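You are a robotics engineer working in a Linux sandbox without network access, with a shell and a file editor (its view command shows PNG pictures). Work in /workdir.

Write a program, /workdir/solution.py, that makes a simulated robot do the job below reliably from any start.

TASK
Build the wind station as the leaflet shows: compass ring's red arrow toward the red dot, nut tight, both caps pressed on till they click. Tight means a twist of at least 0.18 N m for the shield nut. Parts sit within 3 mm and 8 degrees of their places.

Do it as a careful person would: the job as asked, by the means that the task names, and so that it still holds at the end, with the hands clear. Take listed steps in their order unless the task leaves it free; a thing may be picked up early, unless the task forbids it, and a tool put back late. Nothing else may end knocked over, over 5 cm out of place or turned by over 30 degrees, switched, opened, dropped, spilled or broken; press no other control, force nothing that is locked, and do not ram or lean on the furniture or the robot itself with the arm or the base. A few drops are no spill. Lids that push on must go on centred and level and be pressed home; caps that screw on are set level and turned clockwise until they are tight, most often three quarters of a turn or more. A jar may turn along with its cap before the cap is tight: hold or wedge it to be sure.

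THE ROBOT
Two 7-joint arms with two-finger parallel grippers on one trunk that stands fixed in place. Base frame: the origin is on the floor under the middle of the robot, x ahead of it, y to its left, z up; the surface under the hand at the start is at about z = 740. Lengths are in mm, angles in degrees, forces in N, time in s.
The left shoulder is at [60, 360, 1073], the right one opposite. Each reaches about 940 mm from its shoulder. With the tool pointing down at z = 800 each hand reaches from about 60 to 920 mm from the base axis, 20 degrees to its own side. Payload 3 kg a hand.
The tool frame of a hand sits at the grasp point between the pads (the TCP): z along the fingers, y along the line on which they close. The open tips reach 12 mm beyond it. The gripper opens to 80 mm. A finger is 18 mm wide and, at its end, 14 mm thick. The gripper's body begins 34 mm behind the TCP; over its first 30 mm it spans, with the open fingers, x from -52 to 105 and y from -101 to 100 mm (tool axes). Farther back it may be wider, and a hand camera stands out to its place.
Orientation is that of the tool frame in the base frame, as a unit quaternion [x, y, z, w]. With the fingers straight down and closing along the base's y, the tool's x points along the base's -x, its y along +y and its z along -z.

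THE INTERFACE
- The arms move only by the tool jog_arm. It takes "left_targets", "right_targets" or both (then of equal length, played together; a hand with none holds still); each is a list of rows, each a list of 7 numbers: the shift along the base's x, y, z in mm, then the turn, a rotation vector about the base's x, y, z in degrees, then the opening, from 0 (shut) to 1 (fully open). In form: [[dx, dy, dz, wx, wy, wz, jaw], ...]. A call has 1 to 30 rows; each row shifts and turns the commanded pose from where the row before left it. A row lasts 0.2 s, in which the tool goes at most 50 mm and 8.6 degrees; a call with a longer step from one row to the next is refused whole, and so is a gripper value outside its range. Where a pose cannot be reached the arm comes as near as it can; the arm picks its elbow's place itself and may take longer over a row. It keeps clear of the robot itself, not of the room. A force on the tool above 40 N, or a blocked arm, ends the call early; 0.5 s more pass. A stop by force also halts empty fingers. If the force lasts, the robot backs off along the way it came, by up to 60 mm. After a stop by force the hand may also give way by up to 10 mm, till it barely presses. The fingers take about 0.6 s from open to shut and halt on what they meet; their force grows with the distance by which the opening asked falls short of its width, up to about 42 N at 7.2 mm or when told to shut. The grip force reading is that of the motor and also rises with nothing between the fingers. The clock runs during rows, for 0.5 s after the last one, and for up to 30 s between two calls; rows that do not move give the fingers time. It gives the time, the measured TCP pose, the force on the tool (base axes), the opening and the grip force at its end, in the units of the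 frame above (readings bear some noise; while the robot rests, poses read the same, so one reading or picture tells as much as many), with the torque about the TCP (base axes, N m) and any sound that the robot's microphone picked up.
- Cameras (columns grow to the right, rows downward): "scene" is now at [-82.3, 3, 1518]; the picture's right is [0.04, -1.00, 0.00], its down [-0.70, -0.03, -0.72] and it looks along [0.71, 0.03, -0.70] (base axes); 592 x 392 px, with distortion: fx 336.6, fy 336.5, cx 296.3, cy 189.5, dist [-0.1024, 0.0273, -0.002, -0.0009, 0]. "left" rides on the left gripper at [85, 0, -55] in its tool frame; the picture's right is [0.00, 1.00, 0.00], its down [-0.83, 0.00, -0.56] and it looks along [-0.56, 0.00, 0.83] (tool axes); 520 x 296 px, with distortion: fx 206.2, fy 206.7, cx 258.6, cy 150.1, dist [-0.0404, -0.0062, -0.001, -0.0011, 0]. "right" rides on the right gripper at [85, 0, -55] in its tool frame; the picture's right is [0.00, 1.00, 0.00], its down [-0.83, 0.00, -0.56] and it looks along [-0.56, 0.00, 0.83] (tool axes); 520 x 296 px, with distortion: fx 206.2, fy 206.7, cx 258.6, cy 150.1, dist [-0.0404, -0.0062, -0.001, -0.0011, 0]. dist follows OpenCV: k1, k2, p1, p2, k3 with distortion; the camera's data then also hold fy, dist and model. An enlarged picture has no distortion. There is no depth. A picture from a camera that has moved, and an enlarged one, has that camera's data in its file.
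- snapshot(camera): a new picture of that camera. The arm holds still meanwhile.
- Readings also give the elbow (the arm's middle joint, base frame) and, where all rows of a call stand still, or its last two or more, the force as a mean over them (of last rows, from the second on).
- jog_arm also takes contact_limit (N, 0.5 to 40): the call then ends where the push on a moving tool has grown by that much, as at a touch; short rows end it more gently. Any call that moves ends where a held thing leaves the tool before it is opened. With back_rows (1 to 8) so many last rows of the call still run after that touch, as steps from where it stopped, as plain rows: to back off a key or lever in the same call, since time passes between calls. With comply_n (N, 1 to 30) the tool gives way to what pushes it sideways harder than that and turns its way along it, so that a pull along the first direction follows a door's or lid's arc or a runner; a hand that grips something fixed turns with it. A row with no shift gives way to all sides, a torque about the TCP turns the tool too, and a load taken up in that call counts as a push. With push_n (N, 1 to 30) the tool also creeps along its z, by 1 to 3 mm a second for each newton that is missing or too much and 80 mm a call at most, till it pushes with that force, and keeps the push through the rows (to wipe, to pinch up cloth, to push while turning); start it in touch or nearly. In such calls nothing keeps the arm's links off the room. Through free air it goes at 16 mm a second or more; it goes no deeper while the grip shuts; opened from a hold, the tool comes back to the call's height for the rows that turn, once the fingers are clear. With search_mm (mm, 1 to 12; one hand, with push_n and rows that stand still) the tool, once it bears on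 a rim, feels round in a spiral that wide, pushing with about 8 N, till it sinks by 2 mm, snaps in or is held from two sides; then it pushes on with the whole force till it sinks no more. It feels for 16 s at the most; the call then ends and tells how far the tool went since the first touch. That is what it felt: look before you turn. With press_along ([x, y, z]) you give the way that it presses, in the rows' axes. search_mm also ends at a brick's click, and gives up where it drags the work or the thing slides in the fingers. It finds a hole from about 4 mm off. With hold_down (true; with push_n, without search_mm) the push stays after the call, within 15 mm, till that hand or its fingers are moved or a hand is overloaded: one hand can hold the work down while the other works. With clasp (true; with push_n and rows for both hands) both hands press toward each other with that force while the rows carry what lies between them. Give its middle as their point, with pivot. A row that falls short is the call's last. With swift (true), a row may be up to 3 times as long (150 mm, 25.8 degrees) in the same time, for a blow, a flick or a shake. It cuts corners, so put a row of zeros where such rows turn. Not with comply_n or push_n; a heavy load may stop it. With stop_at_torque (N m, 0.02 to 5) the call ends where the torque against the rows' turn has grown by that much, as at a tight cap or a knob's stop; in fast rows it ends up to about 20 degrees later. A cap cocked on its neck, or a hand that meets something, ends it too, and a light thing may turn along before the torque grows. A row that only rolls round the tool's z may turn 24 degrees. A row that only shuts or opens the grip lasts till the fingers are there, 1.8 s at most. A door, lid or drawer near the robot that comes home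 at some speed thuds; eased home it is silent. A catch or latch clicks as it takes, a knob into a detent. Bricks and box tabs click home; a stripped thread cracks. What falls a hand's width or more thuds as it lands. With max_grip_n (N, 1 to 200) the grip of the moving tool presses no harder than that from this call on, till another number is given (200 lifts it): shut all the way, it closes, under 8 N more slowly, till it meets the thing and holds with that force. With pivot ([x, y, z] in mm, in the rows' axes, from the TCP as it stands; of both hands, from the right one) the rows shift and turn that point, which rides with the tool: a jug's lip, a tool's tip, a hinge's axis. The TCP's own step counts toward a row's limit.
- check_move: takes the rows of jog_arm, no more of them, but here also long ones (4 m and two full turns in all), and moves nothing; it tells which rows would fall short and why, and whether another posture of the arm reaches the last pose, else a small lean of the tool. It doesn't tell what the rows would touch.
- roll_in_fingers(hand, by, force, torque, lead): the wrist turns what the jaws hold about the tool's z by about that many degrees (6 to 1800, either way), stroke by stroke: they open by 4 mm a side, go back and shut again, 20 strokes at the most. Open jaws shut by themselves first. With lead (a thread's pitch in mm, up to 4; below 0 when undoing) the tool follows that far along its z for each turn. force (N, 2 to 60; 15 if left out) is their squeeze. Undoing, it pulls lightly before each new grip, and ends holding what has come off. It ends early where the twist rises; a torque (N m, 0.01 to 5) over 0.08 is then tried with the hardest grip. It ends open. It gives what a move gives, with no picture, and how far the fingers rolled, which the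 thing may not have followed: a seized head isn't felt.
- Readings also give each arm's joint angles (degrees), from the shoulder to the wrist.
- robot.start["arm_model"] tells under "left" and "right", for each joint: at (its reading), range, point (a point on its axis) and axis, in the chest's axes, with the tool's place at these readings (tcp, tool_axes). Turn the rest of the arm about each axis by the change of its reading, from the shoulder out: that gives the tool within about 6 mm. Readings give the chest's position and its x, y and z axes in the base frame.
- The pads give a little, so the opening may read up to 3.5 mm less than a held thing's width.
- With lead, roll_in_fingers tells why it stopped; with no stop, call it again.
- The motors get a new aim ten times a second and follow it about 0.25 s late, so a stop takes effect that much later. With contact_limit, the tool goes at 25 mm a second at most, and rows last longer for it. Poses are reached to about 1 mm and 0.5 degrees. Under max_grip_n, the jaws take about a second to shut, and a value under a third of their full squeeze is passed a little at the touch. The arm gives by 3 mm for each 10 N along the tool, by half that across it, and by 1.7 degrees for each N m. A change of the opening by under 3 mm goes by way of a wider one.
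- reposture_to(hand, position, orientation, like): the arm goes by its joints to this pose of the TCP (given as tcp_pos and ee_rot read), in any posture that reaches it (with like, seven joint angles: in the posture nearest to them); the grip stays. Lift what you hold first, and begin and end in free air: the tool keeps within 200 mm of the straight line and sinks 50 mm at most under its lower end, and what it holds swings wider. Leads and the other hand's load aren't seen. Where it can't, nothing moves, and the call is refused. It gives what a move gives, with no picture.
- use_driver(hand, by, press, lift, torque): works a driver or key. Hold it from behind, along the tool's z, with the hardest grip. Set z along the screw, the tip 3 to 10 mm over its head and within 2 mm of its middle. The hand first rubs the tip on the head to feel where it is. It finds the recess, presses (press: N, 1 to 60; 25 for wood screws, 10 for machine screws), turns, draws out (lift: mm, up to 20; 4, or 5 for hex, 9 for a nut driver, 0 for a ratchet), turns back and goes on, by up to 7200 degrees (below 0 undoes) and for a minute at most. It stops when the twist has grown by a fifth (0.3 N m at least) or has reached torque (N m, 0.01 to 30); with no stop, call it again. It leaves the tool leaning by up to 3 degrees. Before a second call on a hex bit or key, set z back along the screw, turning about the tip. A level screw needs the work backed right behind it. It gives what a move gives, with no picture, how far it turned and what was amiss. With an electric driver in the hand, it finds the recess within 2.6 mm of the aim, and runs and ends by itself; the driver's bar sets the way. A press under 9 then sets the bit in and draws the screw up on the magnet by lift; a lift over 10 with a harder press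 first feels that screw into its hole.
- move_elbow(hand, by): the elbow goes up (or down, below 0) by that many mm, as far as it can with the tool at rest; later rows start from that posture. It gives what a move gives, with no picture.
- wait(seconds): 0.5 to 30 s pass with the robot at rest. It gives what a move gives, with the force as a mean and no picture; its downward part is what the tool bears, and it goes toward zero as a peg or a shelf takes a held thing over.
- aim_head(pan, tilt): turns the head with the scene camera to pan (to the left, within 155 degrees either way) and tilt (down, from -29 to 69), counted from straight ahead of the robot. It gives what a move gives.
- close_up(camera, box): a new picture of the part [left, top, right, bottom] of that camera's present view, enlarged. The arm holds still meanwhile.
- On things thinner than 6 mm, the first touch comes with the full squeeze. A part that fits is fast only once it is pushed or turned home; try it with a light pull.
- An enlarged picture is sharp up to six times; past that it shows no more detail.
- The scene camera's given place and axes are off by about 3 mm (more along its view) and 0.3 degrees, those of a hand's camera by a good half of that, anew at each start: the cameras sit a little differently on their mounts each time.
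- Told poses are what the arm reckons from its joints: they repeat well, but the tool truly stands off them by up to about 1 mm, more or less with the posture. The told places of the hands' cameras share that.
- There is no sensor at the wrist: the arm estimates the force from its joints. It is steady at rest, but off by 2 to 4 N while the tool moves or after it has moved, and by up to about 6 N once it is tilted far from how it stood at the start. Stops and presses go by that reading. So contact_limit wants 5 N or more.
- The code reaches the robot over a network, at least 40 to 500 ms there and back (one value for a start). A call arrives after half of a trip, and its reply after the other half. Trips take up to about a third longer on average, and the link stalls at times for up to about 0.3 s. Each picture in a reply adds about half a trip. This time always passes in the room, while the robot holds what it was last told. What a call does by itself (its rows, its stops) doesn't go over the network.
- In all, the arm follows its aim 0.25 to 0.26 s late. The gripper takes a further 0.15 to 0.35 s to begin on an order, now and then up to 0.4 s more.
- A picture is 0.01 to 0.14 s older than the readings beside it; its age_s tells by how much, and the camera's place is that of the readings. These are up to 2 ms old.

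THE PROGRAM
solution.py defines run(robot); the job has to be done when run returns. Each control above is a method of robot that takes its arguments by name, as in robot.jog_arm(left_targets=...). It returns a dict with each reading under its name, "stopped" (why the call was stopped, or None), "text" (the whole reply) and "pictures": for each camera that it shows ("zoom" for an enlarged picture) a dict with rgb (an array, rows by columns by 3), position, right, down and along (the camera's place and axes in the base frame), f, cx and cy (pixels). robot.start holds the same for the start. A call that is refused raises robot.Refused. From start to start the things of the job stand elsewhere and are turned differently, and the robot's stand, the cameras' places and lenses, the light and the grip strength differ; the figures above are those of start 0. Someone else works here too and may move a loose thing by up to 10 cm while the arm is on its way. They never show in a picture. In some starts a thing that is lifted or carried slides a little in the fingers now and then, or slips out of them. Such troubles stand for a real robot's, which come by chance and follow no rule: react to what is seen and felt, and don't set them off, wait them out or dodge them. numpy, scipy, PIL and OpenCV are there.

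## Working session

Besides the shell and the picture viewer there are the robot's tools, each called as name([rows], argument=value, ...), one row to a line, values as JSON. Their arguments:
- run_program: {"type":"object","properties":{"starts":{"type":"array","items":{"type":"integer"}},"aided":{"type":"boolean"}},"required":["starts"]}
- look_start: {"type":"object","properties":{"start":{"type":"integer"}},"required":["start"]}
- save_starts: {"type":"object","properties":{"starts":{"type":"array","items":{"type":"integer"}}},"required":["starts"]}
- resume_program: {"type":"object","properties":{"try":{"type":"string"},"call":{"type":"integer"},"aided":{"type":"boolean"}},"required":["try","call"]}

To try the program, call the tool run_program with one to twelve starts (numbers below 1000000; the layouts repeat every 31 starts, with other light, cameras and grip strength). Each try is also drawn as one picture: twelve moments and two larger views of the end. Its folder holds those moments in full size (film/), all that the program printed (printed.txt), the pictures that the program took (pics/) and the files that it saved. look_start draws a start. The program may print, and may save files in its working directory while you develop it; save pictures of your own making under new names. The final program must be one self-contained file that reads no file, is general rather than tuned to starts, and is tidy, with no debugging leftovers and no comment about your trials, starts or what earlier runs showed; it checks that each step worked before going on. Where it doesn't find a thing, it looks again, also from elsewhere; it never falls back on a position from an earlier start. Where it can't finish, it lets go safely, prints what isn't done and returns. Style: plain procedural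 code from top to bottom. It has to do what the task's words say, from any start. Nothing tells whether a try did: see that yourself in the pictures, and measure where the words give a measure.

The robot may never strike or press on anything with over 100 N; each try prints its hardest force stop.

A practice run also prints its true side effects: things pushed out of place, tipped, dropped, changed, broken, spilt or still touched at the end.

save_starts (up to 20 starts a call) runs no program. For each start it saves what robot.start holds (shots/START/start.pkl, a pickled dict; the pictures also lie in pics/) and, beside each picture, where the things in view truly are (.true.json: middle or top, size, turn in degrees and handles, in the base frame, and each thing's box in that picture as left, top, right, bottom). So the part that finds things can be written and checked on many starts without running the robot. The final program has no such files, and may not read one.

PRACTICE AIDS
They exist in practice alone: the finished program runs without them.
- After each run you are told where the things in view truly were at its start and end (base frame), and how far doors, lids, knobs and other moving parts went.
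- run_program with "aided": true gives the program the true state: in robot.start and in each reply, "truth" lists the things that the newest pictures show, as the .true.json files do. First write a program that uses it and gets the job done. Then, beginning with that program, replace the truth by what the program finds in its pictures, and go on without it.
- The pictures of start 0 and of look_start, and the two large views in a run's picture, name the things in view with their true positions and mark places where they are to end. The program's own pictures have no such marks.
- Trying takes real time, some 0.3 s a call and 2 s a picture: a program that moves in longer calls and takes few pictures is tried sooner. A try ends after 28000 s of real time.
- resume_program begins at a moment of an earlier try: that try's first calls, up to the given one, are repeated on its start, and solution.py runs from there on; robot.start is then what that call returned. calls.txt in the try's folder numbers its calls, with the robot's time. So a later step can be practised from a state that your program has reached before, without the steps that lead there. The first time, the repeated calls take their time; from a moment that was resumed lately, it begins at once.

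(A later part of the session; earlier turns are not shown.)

```bash
cd /workdir; cat src/f_handle.py; cat src/g_build.py
```

```text
# ---------------------------------------------------------------- what is where

def without(things, *but):
    return [thing for thing in things if not any(thing is other for other in but)]


def of_kind(things, *kinds):
    return [thing for thing in things if thing["kind"] in kinds]


def station(job):
    return [job["beam"]] + job["mounted"]


def as_bodies(things, change=np.eye(4)):
    return [(MODELS[thing["kind"]], change @ thing["pose"]) for thing in things]


def obstacles(job, *but):
    return as_bodies(without(station(job) + job["things"], *but))


def hand_bodies(pose, gap):
    return [(HAND, pose), (finger_shape(round(gap)), pose)]


def opening_for(width):
    return min(width + 14, FULL_GAP)


def load_bodies(job, pose):
    return [(MODELS[job["load"]["kind"]], pose @ job["load"]["held"])] if job["load"] else []


def displace(things, change):
    for thing in things:
        thing["pose"] = change @ thing["pose"]


def travel(job, hand, goal, gap=None):
    """Takes the hand to the goal on the lowest way that keeps it and its load clear of all known things."""
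    park(job, OTHER[hand])
    bodies, opening = obstacles(job), gap or job["now"][hand + "_width"]
    for again in (False, True):
        if again or elbow_strayed(job, hand, 125):
            park(job, hand)
        for level in range(55 if job["load"] else 95, 216, 20):
            first, last = at_level(job["aim"][hand], TABLE + level), at_level(goal, TABLE + level)
            if all(clearance(hand_bodies(pose, opening) + load_bodies(job, pose), bodies) > 8
                   for pose in way_to(job, hand, first, last, 15)):
                break
        move(job, hand, first, last, goal, gap=gap)
        if length(step_between(job["aim"][hand], goal)) < 12:
            return
    raise Mishap(f"the {hand} arm falls short of where it should go")


def screens_near(job, spot, *but):
    """The known things that may hide something at the spot; a little lower, so as not to hide what lies on them."""
    return [(model, raised(pose, -1.2)) for model, pose in obstacles(job, *but)
            if length(pose[:3, 3] - spot) < model["radius"] + 110]


def look_at(job, hand, thing, span, spread, turns=(0,), heights=(0,)):
    """Fits a thing anew to a close-up from the hand. Gives its pose and the share of its edges that were found."""
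    model = MODELS[thing["kind"]]
    points = carried(thing["pose"], model["corners"])
    view = close_up(job, hand, points, span + 2)
    view["screens"] += load_bodies(job, view["tool"]) + screens_near(job, points.mean(0), thing)
    poses = [nudged(thing["pose"], [0, 0, height, 0, 0, angle]) for angle in turns for height in heights]
    return search(model, poses, view, span, spread, tries=5)


def follow(job, hand, things, *arguments):
    """Looks at the first of the things, and moves all of them as it has moved. Gives that change."""
    pose, support = look_at(job, hand, things[0], *arguments)
    if support < 0.33:
        raise Mishap(f"the {things[0]['kind']} is not where it was")
    change = pose @ inverse(things[0]["pose"])
    displace(things, change)
    return change


def measure_beam(job):
    """Fits the beam to two views of the right hand's camera. Gives the shift that this made."""
    beam, views = job["beam"]["pose"], []
    for post in (POST_X, 0):
        spot = carried(beam, [post, -75, 165])
        travel(job, "right", leaning(spot, outward(job, "right", spot), 35), FULL_GAP)
        views.append(close_up(job, "right", carried(beam, block(post - 40, post + 40, 45, 24, 70)), 12))
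        views[-1]["screens"] += as_bodies(job["mounted"])
    pose, _ = search(MODELS["beam"], [beam], views[0], 18, (9, 9, 0, 0, 0, 1))
    pose, support = refine(MODELS["beam"], pose, views, (3, 3, 1, 0, 0, 1), 2.0)
    if support < 0.33:
        raise Mishap("the hand's camera does not find the base")
    displace(station(job), pose @ inverse(beam))
    return shift(*(pose - beam)[:2, 3])


# ---------------------------------------------------------------- picking and placing

PINCH = np.array([-5.5, 0.0, 8.8])
ANY = range(0, 360, 15)
# The grips of each kind in order of choice: the point of it (x, z) that the fingertips pinch, its width there,
# the hand's leans in order of choice, and the turns about its axis at which it can be gripped.
BY_HEAD = [((-3, 5.8), 12.8, (21, 15, 27, 10, 32), [0])]
GRIPS = {
    "shield plate": [((0, 15.5), 19, (34, 40), ANY)], "shield roof": [((0, 15.5), 19, (28, 22, 36), ANY)],
    "shield nut": [((0, 9.5), 29.5, (30, 22, 38), ANY)],
    "compass ring": [((0, 5.8), 58, (35, 31), turns) for turns in ([210], [90, 150, 270], ANY)],
    "bearing": [((0, 4.8), 22, (22, 14, 28), ANY)], "cap": [((0, 6.5), 21, (18, 24, 12), ANY)],
    "rotor hub": [((-SOCKET_X - 3.5, 6.5), 16.7, (15, 8, 22), [60, 180, 300]),
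                  ((-SOCKET_X - 3.5, 11), 16.7, (15, 8, 2, 22, 30), [60, 180, 300]), ((0, 21.6), 18.7, (20, 14), ANY)],
    "vane hub": [((0, 15), 18.7, (20, 14, 28), [0, 180]), ((0, 21.6), 18.7, (20, 14), ANY)],
    "scoop": BY_HEAD, "pointer": BY_HEAD, "tail": BY_HEAD,
}


def grip_pose(point, angle, lean):
    """The tool in the frame of a part that it holds."""
    return turn(z=angle) @ leaning([point[0], 0, point[1]], 0, lean) @ shift(*-PINCH)


def seat_turns(kind):
    """The turns about its axis at which a kind may sit in its place."""
    return [0] if LOOKS[kind][1] == 360 else ANY


def around(job, part):
    """What is in the way of a hand at the part. Its own holder counts as lower: the fingers are meant to come near."""
    return [(model, raised(pose, -7 * (model is MODELS.get(HOLDER.get(part["kind"])))))
            for model, pose in obstacles(job, part)]


def merit(job, hand, pose, gap, bodies):
    """How good a tool pose is to come down on, up to 8; below zero where it is out of reach or touches something."""
    margin = min(ease(job, hand, pose), ease(job, hand, raised(pose, 60)), 8)
    for height in (0, 15, 30):
        if margin > 0:
            margin = clearance(hand_bodies(raised(pose, height), gap), bodies, margin)
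    return margin * (1 - abs(attitude(job, hand, pose)[2] - 5) / 1000)


def grip_plans(job, hand, part, seat):
    """For each grip and lean, the best turns at which to take the part and to put it on its seat."""
    bodies, standing = around(job, part), upright(part["pose"])
    for point, width, leans, turns in GRIPS[part["kind"]]:
        pairs = [(angle, (angle + step) % 360) for angle in turns for step in seat_turns(part["kind"])]
        for lean in leans:
            picks = {angle: merit(job, hand, standing @ grip_pose(point, angle, lean), opening_for(width), bodies)
                     for angle in turns}
            places = {end: 3 * merit(job, hand, raised(seat, 4) @ grip_pose(point, end, lean), width + 8, bodies)
                      for end in {end for _, end in pairs}}
            angle, end = max(pairs, key=lambda pair: sorted([picks[pair[0]], places[pair[1]]]))
            yield {"merit": min(picks[angle], places[end]), "hand": hand, "part": part, "width": width,
                   "grip": grip_pose(point, angle, lean), "seat": seat @ turn(z=end - angle), "at seat": places[end]}


def choose_grip(job, hands, parts, seat):
    """The first plan that leaves ample room, or else the best one."""
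    best = {"merit": -np.inf}
    for plan in (plan for hand in hands for part in parts for plan in grip_plans(job, hand, part, seat)):
        best = max(best, plan, key=lambda entry: entry["merit"])
        if best["merit"] > 5:
            break
    return best


def holds(job, load):
    return 0.93 * load["width"] - 3.5 < job["now"][load["hand"] + "_width"] < load["width"] + 2


def grasp(job, hand, part, goal, width, gap):
    """Brings the open fingers to the goal, shuts them on the part and makes it the load."""
    if not feel(job, hand, goal, gap=gap, stride=5, contact_limit=9):
        settle(job, hand, goal, 0.9)
    if length((tool_pose(job, hand) - goal)[:3, 3]) > 3:
        raise Mishap(f"the fingers do not get round the {part['kind']}")
    set_gap(job, hand, 0)
    load = dict(part, hand=hand, width=width, held=inverse(tool_pose(job, hand)) @ part["pose"])
    if not holds(job, load):
        raise Mishap(f"the fingers missed the {part['kind']}")
    job["load"], job["lifted"], job["things"] = load, part["kind"], without(job["things"], part)


def pick(job, hand, parts, seat):
    """Takes one of the parts, by choice with this hand. Gives the seat, turned to suit the grip."""
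    swing = 8 if parts[0]["kind"] in HUB else LOOKS[parts[0]["kind"]][1] // 2
    for _ in range(3):
        plan = choose_grip(job, [hand, OTHER[hand]], parts, seat)
        hand, part = plan["hand"], plan["part"]
        if plan["merit"] < 0.5:
            raise Mishap(f"no {part['kind']} lies where a hand can grip it")
        part["doubted"] = True
        travel(job, hand, raised(upright(part["pose"]) @ plan["grip"], 50), FULL_GAP)
        change = follow(job, hand, [part], 10, (5, 5, 0.3, 0, 0, 5 * (swing > 0)), range(-swing, swing + 1, 4))
        if abs(yaw_of(change)) < 10:
            break
    grasp(job, hand, part, upright(part["pose"]) @ plan["grip"], plan["width"], opening_for(plan["width"]))
    move(job, hand, raised(job["aim"][hand], 26), stride=7)
    return plan["seat"]


def check_load(job):
    """Finds from a close-up how the part sits between the fingers. Tells whether it has slid."""
    load = job["load"]
    model, hand, held = MODELS[load["kind"]], load["hand"], load["held"]
    view = in_tool_frame(close_up(job, hand, carried(tool_pose(job, hand) @ held, model["corners"]), 7))
    still, support = search(model, [held], view, 0.8, (0.6, 0.6, 0.4, 0.2, 0.7, 0.5))
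    rolls = load["kind"] in ("compass ring", "rotor hub", "vane hub")
    poses = [nudged(held, [0, 0, 0, 0, tip, 0]) @ turn(z=roll)
             for tip in range(-36, 37, 6) for roll in range(-18 * rolls, 18 * rolls + 1, 6)]
    slid, better = search(model, poses, view, 10, (3, 0.6, 3, 1, 6, 1), (0, 2), 8)
    if not holds(job, load) or max(support, better) < 0.4:
        raise Mishap(f"the {load['kind']} does not sit in the fingers as it should")
    load["held"] = slid if better > support + 0.1 else still
    return better > support + 0.1


def best_seat(job, seat):
    """The seat turned to suit the way the load is held."""
    load, bodies = job["load"], obstacles(job)
    seats = [seat @ turn(z=angle) for angle in seat_turns(load["kind"])]
    merits = [merit(job, load["hand"], raised(option, 4) @ inverse(load["held"]), load["width"] + 8, bodies)
              for option in seats]
    if max(merits) < 0:
        raise Mishap(f"the {load['kind']} has slid too far in the fingers")
    return seats[np.argmax(merits)]


def find_pin(job, hand, seat):
    """Moves the station to where a close-up shows the pin of the seat. Gives that change."""
    beam = job["beam"]["pose"]
    x = POST_X * round(carried(inverse(beam), seat[:3, 3])[0] / POST_X)
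    view = close_up(job, hand, carried(beam, block(x - 12, x + 12, 12, 70, 108)), 10)
    view["screens"] += load_bodies(job, view["tool"])
    post = assembly([(shape(post_solids(x)), beam)] + as_bodies(job["mounted"]))
    pose, rough = search(post, [beam], view, 8, (5, 5, 0, 0, 0, 0))
    view["screens"] += as_bodies(job["mounted"], raised(pose, -1.2) @ inverse(beam))
    pose, fine = search(shape(post_solids(x)[-1:]), [pose], view, 2, (1, 1, 0, 0, 0, 0))
    if min(rough, fine) < 0.33:
        raise Mishap("the base is not where it was")
    displace(station(job), pose @ inverse(beam))
    return pose @ inverse(beam)


def line_up(job, seat, top, hub):
    """Carries the load to beside the top of its pin or socket. Gives the seat as the camera sees it from there."""
    hand = job["load"]["hand"]
    over = raised(seat @ inverse(job["load"]["held"]), top + 16)
    travel(job, hand, shift(*carried(turn(z=yaw_of(over)), [-20, -32, 12] if hub else [-48, 0, 0])) @ over)
    if hub:
        return follow(job, hand, on_hub(job, hub), 3, (1, 1, 0, 0, 0, 5), range(-15, 16, 3)) @ seat
    return find_pin(job, hand, seat) @ seat


def hover(job, seat, top):
    """Holds the load upright over its pin or socket, however it sits in the fingers. Gives the seat, turned to suit."""
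    for _ in range(3):
        move(job, job["load"]["hand"], raised(seat @ inverse(job["load"]["held"]), top + 13), stride=20)
        if not check_load(job):
            break
        seat = best_seat(job, seat)
    return seat


def lower(job, seat, entry):
    """Lets the load down onto its pin or into its socket, met at entry over the seat. Tells whether it got there."""
    hand, goal = job["load"]["hand"], seat @ inverse(job["load"]["held"])
    if feel(job, hand, raised(goal, entry + 2.5), stride=5, contact_limit=9):
        return False
    settle(job, hand, raised(goal, entry + 2.5), 0.45)
    for searches in range(4):
        aim, off = job["aim"][hand], (tool_pose(job, hand) - goal)[:3, 3]
        if off[2] < 1.5 or length(off[:2]) > 6:
            break
        slow = np.clip(off[2] - entry + 4, 0, off[2])
        depths = np.r_[np.arange(1.5, slow, 1.5), np.linspace(slow, off[2], int((off[2] - slow) / 4) + 2), off[2]]
        stopped = play(job, hand, [raised(aim, -depth) for depth in depths], contact_limit=8)["stopped"]
        if stopped and searches < 2 and tool_pose(job, hand)[2, 3] > goal[2, 3] + 3:
            press(job, hand, 6, search_mm=3.5)
    off = (tool_pose(job, hand) - goal)[:3, 3]
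    return off[2] < 3 and length(off[:2]) < 6


def release(job):
    hand, width = job["load"]["hand"], job["load"]["width"]
    job["load"] = None
    move(job, hand, raised(job["aim"][hand], 22), gap=width + 9, stride=8)
    move(job, hand, raised(job["aim"][hand], 25), gap=FULL_GAP)


def lay_down(job, side):
    """Sets the load down as near to upright as the grip allows, by choice on that side of the table. Gives the spot."""
    load, bodies, options = job["load"], obstacles(job), []
    hand, held, model = load["hand"], load["held"], MODELS[load["kind"]]
    can_stand = load["kind"] not in HUB and tilt_of(held) > 70
    lean, roll = (min(180 - tilt_of(held), 48), -bearing_of(held[:3, 2])) if can_stand else (10, 0)
    spots = lattice(40, np.array([60, 0, 0]), np.array([0, 480, 0])) + [TABLE_FRONT + 140, 0, TABLE]
    for spot, aside in itertools.product(spots, (20, -20, 55)):
        tool = leaning(spot, outward(job, hand, spot) + aside * SIDE[hand], lean) @ turn(z=roll)
        moving = hand_bodies(tool, opening_for(load["width"])) + load_bodies(job, tool)
        place = shift(*spot - np.r_[carried(tool @ held, model["middle"])[:2], lowest(moving)])
        if min(ease(job, hand, place @ tool), ease(job, hand, raised(place @ tool, 50))) > 5:
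            room = clearance([(body, place @ pose) for body, pose in moving], bodies, 30)
            options += [(room - length(spot - spots.mean(0) - [0, 150 * side, 0]) / 20, place @ tool)] * bool(room > 4)
    if not options:
        raise Mishap(f"there is no room to set the {load['kind']} down")
    tool = max(options, key=lambda option: option[0])[1]
    travel(job, hand, raised(tool, 30))
    feel(job, hand, raised(tool, 0.8), stride=4, contact_limit=6)
    release(job)
    return carried(tool @ held, model["middle"])


def sits_on(kind, pose, seat):
    askew = abs(wrapped(yaw_of(pose) - yaw_of(seat))) * (LOOKS[kind][1] == 360)
    return -4 < pose[2, 3] - seat[2, 3] < 2.5 and tilt_of(pose) < 6 and askew < 20


def is_seated(job, hand, part):
    """Checks by a close-up, and by another from farther back if need be, that a part sits where it should."""
    period = LOOKS[part["kind"]][1]
    for back in (0, 30):
        move(job, hand, job["aim"][hand] @ shift(-back, 0, -back))
        pose, support = look_at(job, hand, part, 3, (1, 1, 3, 1, 1, 5 * (period > 0)),
                                range(-12, 13, 4) if period else (0,), (-2, 0, 2, 5, 9))
        if support > 0.4 and sits_on(part["kind"], pose, part["pose"]):
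            return True
    return False


def take_as_mounted(job, part):
    job["mounted"].append(part)
    job.update(lifted=None, offered=None, spent=[])
# ---------------------------------------------------------------- nut and caps

NUT_START, NUT_HOME, NUT_TWIST = 109.0, 101.5, 0.18


def stands_fast(job, hand, arc):
    """Turns the nut in short steps. Tells whether it bore the twist, so that its corners forced the fingers apart."""
    idle, widths, twists = job["now"][hand + "_wrist_torque"][2], [], []
    for pose in arc:
        reply = play(job, hand, [pose], [0], max_grip_n=28)
        widths.append(reply[hand + "_width"])
        twists.append(reply[hand + "_wrist_torque"][2] - idle)
    return max(widths - np.minimum.accumulate(widths)) > 0.65 and max(twists) > NUT_TWIST


def tighten(job, hand):
    """Turns the nut down stroke by stroke, till it sits on the roof and has stood fast twice."""
    nut, = of_kind(job["mounted"], "shield nut")
    point, fast = GRIPS["shield nut"][0][0], 0
    for stroke in range(70):
        axis = nut["pose"][:3, 3]
        arc = [shift(*axis) @ grip_pose(point, outward(job, hand, axis) - 8.2 * step, 38) for step in range(-9, 10)]
        arc = [pose for pose in arc if ease(job, hand, pose) > 2 and spare_reach(job, hand, pose) > 18]
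        if stroke == 0:
            travel(job, hand, raised(arc[0], 35), FULL_GAP)
        if stroke % 5 == 0 or fast:
            change = follow(job, hand, [nut], 4, (2, 2, 2, 0, 0, 0))
            displace(without(station(job), nut), shift(*change[:2, 3]))
            arc = [change @ pose for pose in arc]
        to_go = nut["pose"][2, 3] - job["beam"]["pose"][2, 3] - NUT_HOME
        if fast == 2:
            break
        move(job, hand, arc[0], gap=38, stride=10)
        settle(job, hand, arc[0], 1.1)
        arc[0] = job["aim"][hand]
        if to_go < 1.2 or stroke > 45 or fast:
            fast += stands_fast(job, hand, arc)
        else:
            play(job, hand, arc, [0] * len(arc))
    move(job, hand, raised(job["aim"][hand], 35), gap=38, stride=15, max_grip_n=200)
    if fast < 2 or to_go > 2.5:
        raise Mishap("the nut does not come tight on the roof")
    measure_beam(job)


def clicks_home(job, hand):
    """Presses the cap in the fingers down till it clicks; if nothing is heard, a light pull tells whether it is fast."""
    for force in (13, 18, 23):
        if not job["heard"]:
            press(job, hand, force)
    if job["heard"]:
        return True
    feel(job, hand, raised(job["aim"][hand], 2))
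    return bool(feel(job, hand, raised(job["aim"][hand], 14), stride=2, contact_limit=7))


# ---------------------------------------------------------------- hubs and racks

# How far a rack may be shifted outward and twisted before it is slid along its length, in order of choice.
SIDESTEPS = [(0, 0), (12, 0), (12, 6), (24, 0), (24, 6), (24, 12), (30, 18), (0, -6), (-12, -12), (-15, 0), (-30, 0)]


def on_hub(job, hub):
    return [hub] + [thing for thing in job["mounted"] if HUB.get(thing["kind"]) == hub["kind"]]


def turn_hub(job, hand, hub, yaw, within):
    """Turns a hub to the yaw by straddling the socket on the robot's side, or the tail's fin, and leading it round."""
    period = LOOKS[hub["kind"]][1]
    for _ in range(6):
        axis, by = hub["pose"][:3, 3], wrapped(yaw - yaw_of(hub["pose"]))
        if abs(by) < within:
            return
        azimuth, best = outward(job, hand, axis), 180 - np.clip(by / 2, -30, 30)
        first = best + wrapped(yaw_of(hub["pose"]) - azimuth - best, period)
        last = np.clip(first + by, 85, 275)
        by_fin = any(abs(wrapped(yaw_of(tail["pose"]) - azimuth - first)) < 45
                     for tail in of_kind(on_hub(job, hub), "tail"))
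        spot, gap = ([82, 0, 57], 7) if by_fin else ([26, 0, 14], 19.5)
        arc = [leaning(axis + carried(turn(z=azimuth + angle), spot), azimuth, 14) @ turn(z=-angle) @ shift(z=-8)
               for angle in np.linspace(first, last, int(abs(last - first) / 7) + 2)]
        travel(job, hand, raised(arc[0], 32), 32)
        move(job, hand, arc[0], stride=5, contact_limit=9)
        play(job, hand, arc + arc[-1:] * 2, [gap] * (len(arc) + 2))
        move(job, hand, raised(arc[-1], 65), gap=32, stride=15)
        displace(on_hub(job, hub), about(axis, last - first))
        follow(job, hand, on_hub(job, hub), 3, (2, 2, 0, 0, 0, 5), range(-period // 2, period // 2, 5))
    raise Mishap(f"the {hub['kind']} does not stay where it is turned")


def free_socket(job, hand, hub):
    """The seat of an empty socket that faces away from the arm; the hub is turned if none does."""
    options = []
    for angle in range(0, 360, LOOKS[hub["kind"]][1]):
        socket = turn(z=angle) @ shift(SOCKET_X, 0, SOCKET_Z)
        seat = hub["pose"] @ socket
        if all(length(seat[:2, 3] - thing["pose"][:2, 3]) > 10 for thing in on_hub(job, hub)):
            options.append((wrapped(outward(job, hand, seat[:3, 3]) + 12 * SIDE[hand] - yaw_of(seat)), socket))
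    by, socket = min(options, key=lambda option: abs(option[0]))
    turn_hub(job, hand, hub, yaw_of(hub["pose"]) + by, 22)
    return hub["pose"] @ socket


def in_rack(job, rack):
    """The parts that stand in the rack, nearest first."""
    spots = [(carried(inverse(rack["pose"]), thing["pose"][:3, 3]), thing) for thing in job["things"]
             if HOLDER.get(thing["kind"]) == rack["kind"]]
    return [thing for (x, y, z), thing in sorted(spots, key=lambda entry: entry[0][0])
            if abs(x) < MODELS[rack["kind"]]["high"][0] and abs(y) < 8 and z > 25]


def end_grips(hand, rack, head):
    """Tool poses in a rack's frame, one finger on its near end and one behind the head at x = head; with their gaps."""
    end = -MODELS[rack["kind"]]["high"][0]
    for lean in (10, 15, 20, 25, 30, 34):
        span, sine, cosine = head + 6.4 - end, np.sin(np.radians(lean)), np.cos(np.radians(lean))
        drop = (span * sine + 7) / cosine
        gap = span * cosine + drop * sine
        yield leaning([end, 0, 41 - drop], 0, lean) @ shift(gap / 2, 0, -12) @ turn(z=-90 * SIDE[hand]), gap


def rack_grips(job, hand, rack):
    """The free grips by which a rack can be slid: by its end and its first part, or else by its sides."""
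    parts, half, pose = in_rack(job, rack), MODELS[rack["kind"]]["high"][0], rack["pose"]
    by_end = end_grips(hand, rack, carried(inverse(pose), parts[0]["pose"][:3, 3])[0]) if parts else []
    by_sides = [(grip_pose((x, 25), 0, lean), 45) for x in np.linspace(8 - half, half - 8, 5) for lean in (5, 20, 34)]
    return [(grip, gap) for grips, touched in ((by_end, parts), (by_sides, [])) for grip, gap in grips
            if clearance(hand_bodies(pose @ grip, gap + 12), obstacles(job, rack, *touched)) > 2]


def plan_slide(job, hand, rack, enough):
    """The least slide of a rack that is enough, which is a test on the change of its pose.

    Gives the tool in the rack's frame, its gap, and the rack's poses aside of where it stands and at the end.
    """
    group, start, grips = [rack] + in_rack(job, rack), rack["pose"], rack_grips(job, hand, rack)
    home = job["homes"].setdefault(rack["kind"], start)
    drawn = carried(inverse(start), home[:3, 3])[0]
    limits = [(body, min(clearance(as_bodies(group), [body]) - 1.5, 6)) for body in obstacles(job, *group)]
    for aside, twist in SIDESTEPS:
        line = home @ shift(y=aside * SIDE[hand]) @ turn(z=-twist * SIDE[hand])
        usable = [(grip, gap) for grip, gap in grips
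                  if gap < 66 and min(ease(job, hand, pose @ grip) for pose in (start, line @ shift(-drawn))) > 4]
        for (grip, gap), step in itertools.product(usable[:1], (15, -15)):
            for way in np.arange(drawn, 320 if step > 0 else -30, step):
                end = line @ shift(-way)
                moving = as_bodies(group, end @ inverse(start)) + hand_bodies(end @ grip, gap + 12)
                overhang = TABLE_FRONT - carried(end, MODELS[rack["kind"]]["corners"])[:, 0].min()
                touches = any(clearance(moving, [body]) < limit for body, limit in limits)
                if touches or overhang > 20 or ease(job, hand, end @ grip) < 2:
                    break
                if enough(end @ inverse(start)):
                    return grip, gap, line @ shift(-drawn), end
    raise Mishap(f"the {rack['kind']} cannot be slid as far as needed")


def come_to_rack(job, hand, rack, grip, gap):
    travel(job, hand, raised(rack["pose"] @ grip, 70), FULL_GAP)
    follow(job, hand, [rack] + in_rack(job, rack), 10, (5, 5, 0, 0, 0, 5), range(-8, 9, 2))
    move(job, hand, raised(rack["pose"] @ grip, 35), gap=gap + 12)
    move(job, hand, rack["pose"] @ grip, stride=5, contact_limit=9)


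def leave_rack(job, hand, rack, gap, pose):
    group = [rack] + in_rack(job, rack)
    displace(group, pose @ inverse(rack["pose"]))
    move(job, hand, raised(job["aim"][hand], 70), gap=gap + 12, stride=15)
    follow(job, hand, group, 18, (5, 5, 0, 0, 0, 5), range(-14, 15, 2))


def slide_rack(job, hand, rack, enough):
    grip, gap, beside, end = plan_slide(job, hand, rack, enough)
    come_to_rack(job, hand, rack, grip, gap)
    move(job, hand, beside @ grip, end @ grip, gap=gap - 3, stride=10)
    leave_rack(job, hand, rack, gap, end)


def fetch_rack(job, hand, rack, part, seat):
    """Slides a rack to where the hand can take the part out of it."""
    tools = [upright(part["pose"]) @ plan["grip"] for plan in grip_plans(job, hand, part, seat) if plan["at seat"] > 7]
    bodies = obstacles(job, rack, *in_rack(job, rack))
    slide_rack(job, hand, rack, lambda change: any(merit(job, hand, change @ tool, 27, bodies) > 6.5 for tool in tools))


def return_rack(job, hand, kind):
    """Pushes an emptied rack back along its length to where it stood."""
    for rack in of_kind(job["things"], kind):
        way = carried(inverse(rack["pose"]), job["homes"].get(kind, rack["pose"])[:3, 3])[0]
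        if way > 20:
            end, head = rack["pose"] @ shift(way), 30 - MODELS[kind]["high"][0]
            grip, gap = max(end_grips(hand, rack, head), key=lambda option: min(ease(job, hand, end @ option[0]), 6))
            come_to_rack(job, hand, rack, grip, gap)
            move(job, hand, end @ grip, gap=gap, stride=10)
            leave_rack(job, hand, rack, gap, end)


def align_hub(job, hand, kind, yaw, period):
    """Turns a hub till an arm of the kind points along the beam as in the leaflet."""
    for arm in of_kind(job["mounted"], kind)[:1]:
        hub, = of_kind(job["mounted"], HUB[kind])
        by = wrapped(yaw_of(job["beam"]["pose"]) + yaw - yaw_of(arm["pose"]), period)
        turn_hub(job, hand, hub, yaw_of(hub["pose"]) + by, 3)
```

```bash
cd /workdir; cat src/a_geom.py src/b_models.py
```

```text
"""Builds the wind station in the order of the leaflet.

Every part has a small model made of convex solids. The head camera finds the parts by colour, the hand
cameras fit the models' edges to close-ups, and the hands lean outward so that they reach the far posts.
Lengths are in mm, angles in degrees, poses are 4 x 4 matrices in the base frame.
"""
import functools
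import itertools

import cv2
import numpy as np
from scipy.spatial import ConvexHull
from scipy.spatial.transform import Rotation

TABLE, TABLE_FRONT = 740.0, 550.0


class Mishap(Exception):
    """A step did not go as it should have."""


# ---------------------------------------------------------------- poses

def shift(x=0.0, y=0.0, z=0.0):
    pose = np.eye(4)
    pose[:3, 3] = x, y, z
    return pose


def turn(x=0.0, y=0.0, z=0.0):
    pose = np.eye(4)
    pose[:3, :3] = cv2.Rodrigues(np.radians([x, y, z]))[0]
    return pose


def about(point, angle):
    """A turn round the upright line through the point."""
    return shift(*point) @ turn(z=angle) @ shift(*-point)


def toward(direction):
    """A turn that brings the z axis into the direction."""
    return turn(z=bearing_of(direction)) @ turn(y=np.degrees(np.arctan2(length(direction[:2]), direction[2])))


def raised(pose, height):
    return shift(z=height) @ pose


def at_level(pose, z):
    return raised(pose, max(z - pose[2, 3], 0))


def upright(pose):
    return shift(*pose[:3, 3]) @ turn(z=yaw_of(pose))


def inverse(pose):
    return np.linalg.inv(pose)


def carried(pose, points):
    return np.asarray(points, float) @ pose[:3, :3].T + pose[:3, 3]


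def nudged(pose, step):
    """The pose shifted by step[:3] and turned about its own origin by step[3:], both in base axes."""
    moved = turn(*step[3:]) @ pose
    moved[:3, 3] = pose[:3, 3] + step[:3]
    return moved


def step_between(start, end):
    spin = Rotation.from_matrix(end[:3, :3] @ start[:3, :3].T).as_rotvec(degrees=True)
    return np.r_[end[:3, 3] - start[:3, 3], spin]


def wrapped(angle, period=360.0):
    return (angle + period / 2) % period - period / 2


def bearing_of(vector):
    return np.degrees(np.arctan2(vector[1], vector[0]))


def yaw_of(pose):
    return bearing_of(pose[:2, 0])


def tilt_of(pose):
    return np.degrees(np.arccos(np.clip(pose[2, 2], -1, 1)))


def length(vector):
    return np.linalg.norm(vector, axis=-1)


# ---------------------------------------------------------------- shapes

def circle(radius, z, sides=40):
    angle = np.arange(sides) * 2 * np.pi / sides
    return np.c_[radius * np.cos(angle), radius * np.sin(angle), np.full(sides, float(z))]


def lathe(*profile):
    return np.vstack([circle(radius, z) for radius, z in profile])


def oblong(x0, x1, half, z):
    return np.array([[x0, -half, z], [x1, -half, z], [x1, half, z], [x0, half, z]], float)


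def square(half, z, x=0.0):
    return oblong(x - half, x + half, half, z)


def block(x0, x1, half, z0, z1):
    return np.vstack([oblong(x0, x1, half, z0), oblong(x0, x1, half, z1)])


def shape(solids, marks=()):
    """A model from the corners of convex solids and from closed lines that are drawn on them."""
    corners, edges, sides, planes = [], [], [], []
    for points in solids:
        hull = ConvexHull(points)
        first = sum(map(len, corners))
        for face, (triangle, neighbours) in enumerate(zip(hull.simplices, hull.neighbors)):
            for k, other in enumerate(neighbours):
                normals = hull.equations[[face, other], :3]
                if face < other and normals[0] @ normals[1] < 0.99999:
                    edges.append(first + np.delete(triangle, k))
                    sides.append(normals)
        corners.append(points)
        planes.append(np.unique(hull.equations.round(5), axis=0))
    for points in marks:
        index = sum(map(len, corners)) + np.arange(len(points))
        edges += list(np.c_[index, np.roll(index, 1)])
        sides += [np.zeros((2, 3))] * len(points)
        corners.append(points)
    corners, edges, sides = np.vstack(corners), np.array(edges), np.array(sides)
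    skin = np.vstack([np.linspace(start, end, int(length(end - start) / 5) + 2) for start, end in corners[edges]])
    middle = (corners.min(0) + corners.max(0)) / 2
    return {"corners": corners, "edges": edges, "sides": sides, "planes": planes, "solids": solids, "marks": marks,
            "sharp": (sides[:, 0] * sides[:, 1]).sum(1) < 0.8, "low": corners.min(0), "high": corners.max(0),
            "middle": middle, "radius": length(corners - middle).max(),
            "skin": skin[np.unique((skin / 3).round(), axis=0, return_index=True)[1]]}


def assembly(bodies):
    """One model of several (model, pose) pairs, in the frame of the first."""
    back = inverse(bodies[0][1])
    return shape(*([carried(back @ pose, points) for model, pose in bodies for points in model[key]]
                   for key in ("solids", "marks")))


def lowest(bodies):
    return min(carried(pose, model["corners"])[:, 2].min() for model, pose in bodies)


def distance_to(model, points, cap):
    """How far the nearest of the points, given in the model's frame, stays outside it; cap at the most."""
    near = points[((points > model["low"] - cap) & (points < model["high"] + cap)).all(1)]
    if len(near) == 0:
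        return cap
    return min((near @ planes[:, :3].T + planes[:, 3]).max(1).min(initial=cap) for planes in model["planes"])


def clearance(movers, bodies, cap=10.0):
    """The least room between two lists of (model, pose); below zero where they overlap."""
    for mover, place in movers:
        for model, pose in bodies:
            apart = length(carried(place, mover["middle"]) - carried(pose, model["middle"]))
            if apart < mover["radius"] + model["radius"] + cap:
                relative = inverse(pose) @ place
                cap = min(cap, distance_to(model, carried(relative, mover["skin"]), max(cap, 0)),
                          distance_to(mover, carried(inverse(relative), model["skin"]), max(cap, 0)))
    return cap

# ---------------------------------------------------------------- the kit

POST_X = 135.0
SOCKET_X, SOCKET_Z = 25.5, 17.9
PEG = 13.2
CUP_AXIS, NOSE_AXIS = shift(45.8, 0, 5.3) @ turn(x=-90), shift(z=5.5) @ turn(y=90)


def dish_shape(radius):
    return shape([lathe((radius, 0), (radius, 2.3), (9.5, 9.3)), lathe((9.5, 9.3), (9.5, 23))], [circle(3.2, 23)])


def nut_shape():
    return shape([lathe((8, 0), (8, 6)), lathe((14.7, 6), (14.7, 15), (14.0, 16))],
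                 [circle(3.2, 16), circle(4, 0)])


def ring_shape():
    arrows = [np.array([[14, -8, 10], [28, 0, 10], [14, 8, 10]], float)]
    arrows += [carried(turn(z=angle), [[18, -3, 10], [27, 0, 10], [18, 3, 10]]) for angle in (90, 180, 270)]
    return shape([lathe((29, 0), (29, 10))], [square(11.25, 10), square(12, 0)] + arrows)


def bearing_shape():
    return shape([lathe((10.5, 0), (11, 0.6), (11, 6.4), (10.5, 7))],
                 [circle(radius, z) for radius in (9, 6.1) for z in (0, 7)] + [circle(4.2, 7), circle(5, 0)])


def cap_shape():
    return shape([lathe((10.5, 0), (10.5, 11.9), (7, 14.3), (3, 15.7))], [circle(5, 0)])


def hub_shape(arms):
    solids, marks = [lathe((9.35, 0), (9.35, 23.9))], [circle(4.15, 23.9), circle(5, 0)]
    for angle in np.arange(arms) * 360 / arms:
        solids += [carried(turn(z=angle), block(SOCKET_X - 8.35, SOCKET_X + 8.35, 8.35, 0, SOCKET_Z)),
                   carried(turn(z=angle), block(0, SOCKET_X, 5, 0, 13.7))]
        marks.append(carried(turn(z=angle), square(4.35, SOCKET_Z, SOCKET_X)))
    return shape(solids, marks)


def arm_shape(solids, marks=()):
    """A part that plugs into a hub: a square head over a peg, and whatever reaches out from it along x."""
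    return shape([block(-6.4, 6.4, 6.4, 0, 11), block(-4, 4, 4, -PEG, 0)] + solids, marks)


def scoop_shape():
    return arm_shape([block(0, 28, 2.45, 3, 8), carried(CUP_AXIS, lathe((20.85, 3.15), (8.8, -16.2), (0.5, -18.5)))])


def pointer_shape():
    return arm_shape([carried(NOSE_AXIS, lathe((3, 6.4), (3, 24))),
                      carried(NOSE_AXIS, lathe((5.8, 24), (5.8, 32.2), (0.5, 48.5)))])


def tail_shape():
    fin = ((6.4, 2.9), (6.4, 10.5), (61.6, 0), (70.5, 44.4), (46.7, 44.4))
    return arm_shape([np.array([[x, y, z] for y in (-1.5, 1.5) for x, z in fin])])


def post_solids(x):
    """The post that stands at x on the beam; its pin comes last."""
    spindle = lathe((4, 66), (4, 105.8), (3, 108))
    solids = {-POST_X: [lathe((20.3, 24), (19.5, 34), (13, 65.5)), spindle],
              0: [lathe((14, 24), (14, 30)), lathe((3, 30), (3, 114.8), (2, 116))],
              POST_X: [lathe((20, 24), (20, 38)), block(-11, 11, 11, 38, 65), spindle]}
    return [solid + [x, 0, 0] for solid in solids[x]]


def beam_shape():
    posts = [solid for x in (-POST_X, 0, POST_X) for solid in post_solids(x)]
    return shape([block(-168.5, 168.5, 43, 0, 22.8)] + posts, [circle(5, 24) + [POST_X, -37, 0]])


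@functools.lru_cache
def finger_shape(opening):
    """Both fingers in the tool frame."""
    arc = np.radians([0, 22.5, 45, 67.5, 90])
    profile = [(8.75, -5.35)] + list(zip(4.45 + 4.3 * np.cos(arc), 7.7 + 4.3 * np.sin(arc)))
    halves = [[(x, y, z) for x, z in profile for y in layer] for layer in ((0, 9.2), (9.2, 14.1))]
    halves.append([(8.75, 8, -5.35), (8.75, 14.6, -5.35), (10, 17.5, -22.9), (10, 25.5, -22.9)])
    return shape([np.array([[flip * x, side * (opening / 2 + y), z] for x, y, z in half for flip in (1, -1)])
                  for half in halves for side in (1, -1)])


def hand_shape():
    """The gripper's body, its camera and the wrist in the tool frame."""
    body = np.vstack([oblong(-15, 15, 92, -34), oblong(-20, 20, 101, -42), oblong(-32, 32, 101, -100)])
    stalk = np.array([[x, y, z] for y in (-16, 16) for x, z in ((78, -62), (78, -82), (30, -88), (30, -100))], float)
    return shape([body, stalk, block(76, 110, 16, -82, -47), block(-52, -27, 17, -82, -43),
                  block(-50, 50, 50, -250, -100)])


HAND = hand_shape()
TABLE_TOP = shape([block(TABLE_FRONT, 1300, 800, -100, 0)]), shift(z=TABLE)
WORKSPACE = shape([block(TABLE_FRONT + 8, 1150, 610, 0, 30)]), shift(z=TABLE)
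MODELS = {
    "beam": beam_shape(), "shield plate": dish_shape(31), "shield roof": dish_shape(36), "shield nut": nut_shape(),
    "compass ring": ring_shape(), "bearing": bearing_shape(), "cap": cap_shape(), "rotor hub": hub_shape(3),
    "vane hub": hub_shape(2), "scoop": scoop_shape(), "pointer": pointer_shape(), "tail": tail_shape(),
    "scoop rack": shape([block(-110, 110, 22, 0, 30)]), "vane rack": shape([block(-55, 55, 22, 0, 30)]),
    "tray": shape([block(-100, 100, 25, 0, 10)]),
}
```

```bash
cd /workdir; cat off.py; cat e4.py; cat d30.py; ls runs/026_start126 | head -80; cat src/y_debug.py
```

```text
from vw import *
import time
for f in 'd_robot e_survey f_handle g_build h_stray i_run'.split(): exec(open('src/%s.py'%f).read())
def ck(run,tag):
    return pickle.load(open(f'runs/{run}/ck_{tag}.pkl','rb'))
# development only: lets go of a part on the way, to practise the recovery
real_line_up, real_move = line_up, move
INJ = {"left": {}, "rng": None}
def line_up(job, seat, top, hub):
    global move
    if INJ["left"].get(DBG["step"], 0) > 0:
        INJ["left"][DBG["step"]] -= 1
        rng = INJ["rng"]
        def dropping(job, hand, *goals, gap=None):
            global move
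            move = real_move
            poses = way_through(job, hand, goals, 40)
            k = max(int(len(poses) * 0.75 * rng.random() ** 2), INJ.get("least", 0))
            poses = poses[:k + 1]
            if not hub and rng.random() < INJ.get("tumble", 0):
                p = at_level(poses[-1], TABLE + 150)
                poses += [p] + way_to(job, hand, p, leaning(p[:3, 3], outward(job, hand, p[:3, 3]), 0) @ turn(y=rng.uniform(-5, 5)), 40)
                poses += [poses[-1] @ turn(y=-a) for a in range(8, 50, 8)]
            w = min(job["load"]["width"] + 16, 80)
            play(job, hand, poses + poses[-1:] * 3, [0] * len(poses) + [w] * 3)
            set_gap(job, hand, w)
            set_gap(job, hand, 0)
            raise Mishap("INJ")
        move = dropping
    return real_line_up(job, seat, top, hub)
def resumed(robot, first, last=99):
    global TRIES
    TRIES = INJ.get("tries", 3)
    job = restored(robot, BLOB)
    DBG["step"] = first - 1
    for step in (STEPS + TIDYING)[first - 1:last]:
        attempt(job, *step)
    let_go(job)
def run(robot):
    INJ.update(left={17: 1}, rng=np.random.default_rng(3), least=7)
    guarded(lambda r: resumed(r, 17, 17), robot)
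import os; os.environ['OMP_NUM_THREADS']='1'; os.environ['OPENBLAS_NUM_THREADS']='1'
from off import *
import sys,multiprocessing as mp
def state(name,kind,pose,known):
    job=ck('018_start'+name.split('/')[0],'end'); B=known[0][1]
    job.update(homes={},beam={'kind':'beam','pose':B},mounted=[],spent=[],lifted=kind,offered=None,load=None)
    gone=set()
    for _,action,*a in STEPS:
        if action is not mount: continue
        hand,k,n=(a+[1])[:3]; post=0 if k.startswith('shield') else -POST_X*SIDE[hand]
        if k in HUB:
            axis=carried(B,[post,0,73]); seat=shift(*axis)@turn(z=outward(job,hand,axis)+12*SIDE[hand])@shift(SOCKET_X,0,SOCKET_Z)
        else: seat=B@shift(post,0,SEATS[k][0]+PLATE_PITCH*(n-1)*(k=='shield plate'))@turn(z=-90)
        if k==kind: break
        if k not in HUB: job['mounted'].append({'kind':k,'pose':seat})
        gone.add(k)
    part={'kind':kind,'pose':pose,'doubted':True}
    job['things']=[{'kind':a,'pose':p,'doubted':False} for a,p in known[1:] if a not in gone]+[part]
    return job,hand,part,seat
def one(a):
    name,kind,pose,known=a; job,hand,part,seat=state(*a); t=time.time()
    o='%s %s %s t%.0f: '%(name,kind[-6:],pose[:3,3].astype(int).tolist(),tilt_of(pose))
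    if tilt_of(pose)<7 and choose_grip(job,list(SIDE),[part],seat)['merit']>=1: return None
    return o+plan_it(job,hand,part,seat)+' %.0fs'%(time.time()-t)
def plan_it(job,hand,part,seat):
    import off
    ways=all_holds(job,hand,part,seat); o=['']
    lift=choose_lift(job,part,ways,obstacles(job))
    def slide(job,hand,rack,enough):
        g,gap,b,e=plan_slide(job,hand,rack,enough); o[0]+='slide gap%.0f %s '%(gap,(inverse(rack['pose'])@e)[:2,3].round().tolist()); displace([rack]+in_rack(job,rack),e@inverse(rack['pose']))
    off.slide_rack=slide
    for rack in of_kind(job["things"], "scoop rack", "vane rack"):
        if not lift and clearance(as_bodies([rack]), as_bodies([part]), 80) < 80:
            try: make_room(job, "left" if rack["kind"] == "scoop rack" else "right", rack, part, ways)
            except Mishap as e: o[0]+='NO SLIDE '
            lift = choose_lift(job, part, ways, obstacles(job))
    o=o[0]
    if not lift: return o+'NO LIFT'
    h,way,goal=lift
    o+='%s w%.0f lean%.0f'%(h[0],way['width'],180-tilt_of(goal))
    if h not in way['suits']:
        other,pose=plan_pass(job,h,inverse(part['pose'])@goal,way['width'],ways)
        o+=' > pass lean%.0f'%(180-tilt_of(other['grip'])) if other else ' > lay down'+' (planned pass)'*bool(plan_pass(job,h,way['grip'],way['width'],ways)[0])
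    return o
if __name__=='__main__':
    D=[a for a in pickle.load(open('located.pkl','rb')) if a[2] is not None and (len(sys.argv)<2 or any(x in a[1] or x==a[0] for x in sys.argv[1:]))]
    for r in mp.Pool(2).imap(one,D,1):
        if r: print(r,flush=True)
calls.txt
ck_01.pkl
ck_02.pkl
ck_03.pkl
ck_04.pkl
ck_05.pkl
ck_06.pkl
ck_07.pkl
ck_08.pkl
ck_09.pkl
ck_10.pkl
ck_11.pkl
ck_12.pkl
ck_13.pkl
ck_14.pkl
ck_15.pkl
ck_16.pkl
ck_17.pkl
ck_18.pkl
ck_19.pkl
ck_20.pkl
ck_21.pkl
ck_22.pkl
ck_23.pkl
ck_24.pkl
ck_25.pkl
ck_end.pkl
ck_t1.pkl
ck_t10.pkl
ck_t2.pkl
ck_t3.pkl
ck_t4.pkl
ck_t5.pkl
ck_t6.pkl
ck_t7.pkl
ck_t8.pkl
ck_t9.pkl
f001.jpg
f002.jpg
f003.jpg
f004.jpg
f005.jpg
f009.jpg
f010.jpg
f011.jpg
f012.jpg
f013.jpg
f014.jpg
f015.jpg
f016.jpg
f017.jpg
f018.jpg
f019.jpg
f020.jpg
f021.jpg
f022.jpg
f023.jpg
f024.jpg
f025.jpg
f026.jpg
f027.jpg
f028.jpg
f029.jpg
f033.jpg
f034.jpg
f035.jpg
f036.jpg
f037.jpg
f038.jpg
f039.jpg
f040.jpg
f041.jpg
f042.jpg
f043.jpg
f044.jpg
f045.jpg
f046.jpg
f047.jpg
f048.jpg
f049.jpg


# ---------------------------------------------------------------- development only
import pickle, time, base64, zlib
from PIL import Image
DBG = {"n": 0, "depth": 0, "quiet": False, "job": None, "views": [], "calls": 0}


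def P(pose):
    r = Rotation.from_matrix(pose[:3, :3]).as_euler("ZYX", degrees=True)
    return "[%.2f %.2f %.2f | y%.1f p%.1f r%.1f]" % (*pose[:3, 3], *r)


def name_of(model):
    return next((k for k, m in MODELS.items() if m is model), "other")


def overlay(model, pose, view, support, guess):
    im = np.ascontiguousarray(view["rgb"].clip(0, 255).astype(np.uint8))
    DBG["n"] += 1
    DBG["views"].append({"n": DBG["n"], "rgb": im.copy(), "pose": view["pose"], "f": view["f"], "centre": view["centre"],
                         "fit": pose, "guess": guess, "kind": name_of(model), "tool": view.get("tool"),
                         "screens": [(name_of(m), m["high"], p) for m, p in view["screens"]]})
    for u, v in outline(view, visible_edges(model, pose, view))[1].round().astype(int):
        im[v, u] = (255, 0, 255); im[v, u + 1] = (255, 255, 0)
    cv2.putText(im, "%d %s %.2f" % (DBG["n"], name_of(model), support), (3, im.shape[0] - 6), 0, 0.5, (255, 255, 0), 1, cv2.LINE_AA)
    Image.fromarray(im).save("f%03d.jpg" % DBG["n"], quality=88)
    print("   FIT %d %s %.2f %s d=%s" % (DBG["n"], name_of(model), support, P(pose), step_between(guess, pose).round(1).tolist()), DBG.get("creep"))


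def watched(inner, first):
    def outer(model, poses, view, *a, **k):
        DBG["depth"] += 1
        try:
            fit = inner(model, poses, view, *a, **k)
        finally:
            DBG["depth"] -= 1
        for v in view if isinstance(view, list) else [view]:
            if DBG["depth"] == 0 and "tint" not in v:
                overlay(model, fit[0], v, fit[1], first(poses))
        return fit
    return outer


search = watched(search, lambda poses: poses[len(poses) // 2])
refine = watched(refine, lambda pose: pose)
plain_call, plain_stock = call, take_stock


def call(job, control, **arguments):
    DBG["job"] = job
    before = dict(job["now"])
    reply = plain_call(job, control, **arguments)
    if control == "close_up":
        h = arguments["camera"]
        if h != "scene":
            DBG["creep"] = (np.array(job["now"][h + "_tcp_pos"]) - before[h + "_tcp_pos"]).round(1).tolist() if h + "_tcp_pos" in reply else "none"
        if reply.get("truth"):
            DBG.setdefault("truth", []).append((job["now"]["clock"], DBG["n"] + 1, reply["truth"]))
        return reply
    hands = [h for h in SIDE if h + "_targets" in arguments or arguments.get("hand") == h] or [DBG.get("hand", "right")]
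    DBG["hand"] = h = hands[0]
    n = job["now"]
    extra = {k: v for k, v in arguments.items() if "targets" not in k}
    print(" %6.1f %s %s %s F%s T%s w%.1f g%.0f q%s %s %s" % (n["clock"], h[0], control[:3], n[h + "_tcp_pos"], n[h + "_force"], n[h + "_wrist_torque"],
          n[h + "_width"], n[h + "_grip_force"], np.round(n[h + "_joint angles"]).astype(int).tolist(), extra or "", (reply["stopped"] or "")[:75]))
    for line in reply["text"].split("\n"):
        if line and not line.startswith(("left_", "right_", "chest", "head", "clock", "truth", "left joints", "right joints", "stopped in")):
            print("        >>", line[:260])
    return reply


def take_stock(view, *a, **k):
    things = plain_stock(view, *a, **k)
    im = np.ascontiguousarray(view["rgb"].clip(0, 255).astype(np.uint8))
    for t in things:
        for u, v in outline(view, visible_edges(MODELS[t["kind"]], t["pose"], view))[1].round().astype(int):
            im[v, u] = (255, 0, 255); im[v, u + 1] = (255, 255, 0)
    DBG["n"] += 1
    Image.fromarray(im).save("s%03d.jpg" % DBG["n"], quality=88)
    print("   STOCK", DBG["n"], len(things), [(t["kind"], t["pose"][:2, 3].round().tolist(), round(float(t.get("score", 0)), 2)) for t in things])
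    return things


def checkpoint(job, tag):
    state = {k: v for k, v in job.items() if k not in ("robot", "now")}
    pickle.dump(state, open("ck_%s.pkl" % tag, "wb"))
    if tag == "end":
        pickle.dump(DBG["views"], open("views.pkl", "wb"))
        pickle.dump(DBG.get("truth"), open("truth.pkl", "wb"))
    print("CHECKPOINT", tag, "clock", job["now"]["clock"])


def restored(robot, blob):
    job = pickle.loads(zlib.decompress(base64.b64decode(blob)))
    job.update(robot=robot, now=dict(robot.start))
    call(job, "wait", seconds=0.5)
    return job


plain_pick, plain_lower, plain_slide, plain_attempt, plain_run, plain_recover = grasp, lower, plan_slide, attempt, run, let_go
plain_sits, plain_locate, plain_lift, plain_spots = sits_on, locate, choose_lift, odd_spots
plain_print = print


def print(*a):
    if a and str(a[0]).startswith("Trouble with"):
        DBG.setdefault("troubles", []).append((DBG.get("step"), a[0].split(": ", 1)[1][:90]))
        plain_print(*a)
        mark(DBG["job"], "t%d" % len(DBG["troubles"]))
        return
    if a and str(a[0]).startswith("Not done"):
        DBG.setdefault("troubles", []).append(a[0][:60])
    plain_print(*a)


def sits_on(kind, pose, seat):
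    r = plain_sits(kind, pose, seat)
    print("SITS", kind, r, step_between(seat, pose).round(1).tolist())
    return r


def locate(job, kind, views, spot):
    DBG["depth"] += 1
    try:
        pose = plain_locate(job, kind, views, spot)
    finally:
        DBG["depth"] -= 1
    print("LOCATE", kind, spot.round().tolist(), None if pose is None else (P(pose), round(tilt_of(pose))))
    for v in views:
        overlay(MODELS[kind], shift(z=-500) if pose is None else pose, v, 0, shift(*spot))
    return pose


def choose_lift(job, part, *a):
    r = plain_lift(job, part, *a)
    if not r:
        return print("LIFT none")
    hand, way, pose = r
    print("LIFT", part["kind"], hand, "w %.1f" % way["width"], way["suits"], "lean %.0f" % (180 - tilt_of(pose)), P(pose))
    return hand, way, pose


def odd_spots(job, view, kind):
    spots = plain_spots(job, view, kind)
    print("SPOTS", kind, [s[:2].round().tolist() for s in spots])
    return spots


def grasp(job, hand, part, goal, width, gap):
    print("PLAN", hand, part["kind"], P(goal), "w", width, "grip", P(inverse(part["pose"]) @ goal))
    return plain_pick(job, hand, part, goal, width, gap)


def lower(job, seat, entry):
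    print("GOAL", P(seat @ inverse(job["load"]["held"])))
    try:
        return plain_lower(job, seat, entry)
    finally:
        print("PART", step_between(seat, tool_pose(job, job["load"]["hand"]) @ job["load"]["held"]).round(1).tolist())


def plan_slide(job, hand, rack, *a):
    r = plain_slide(job, hand, rack, *a)
    print("DRAG", P(rack["pose"]), P(r[2]), P(r[3]), round(180 - tilt_of(r[0])), round(r[1]))
    return r


plain_hand_over, plain_lay = hand_over, lay_down


def hand_over(job, *a):
    mark(job, "h%d" % DBG["n"])
    print("HANDOVER", job["load"]["kind"], job["load"]["hand"], P(job["load"]["held"]))
    return plain_hand_over(job, *a)


def lay_down(job, side):
    r = plain_lay(job, side)
    print("LAID", r.round())
    return r


def mark(job, tag):
    call(job, "wait", seconds=0.5)
    checkpoint(job, tag)


def attempt(job, name, action, *arguments):
    DBG["step"] = DBG.get("step", 0) + 1
    mark(job, "%02d" % DBG["step"])
    print("STEP", DBG["step"], action.__name__, [a for a in arguments if not isinstance(a, dict)])
    return plain_attempt(job, name, action, *arguments)


def guarded(inner, robot):
    try:
        inner(robot)
    except Exception as error:
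        import traceback
        print(traceback.format_exc())
        DBG.setdefault("troubles", []).append(("CRASH", repr(error)[:200]))
    mark(DBG["job"], "end")
    print("\n" * 2300, "TROUBLES", DBG.get("troubles"), "step", DBG.get("step"))


def run(robot):
    guarded(plain_run, robot)
```

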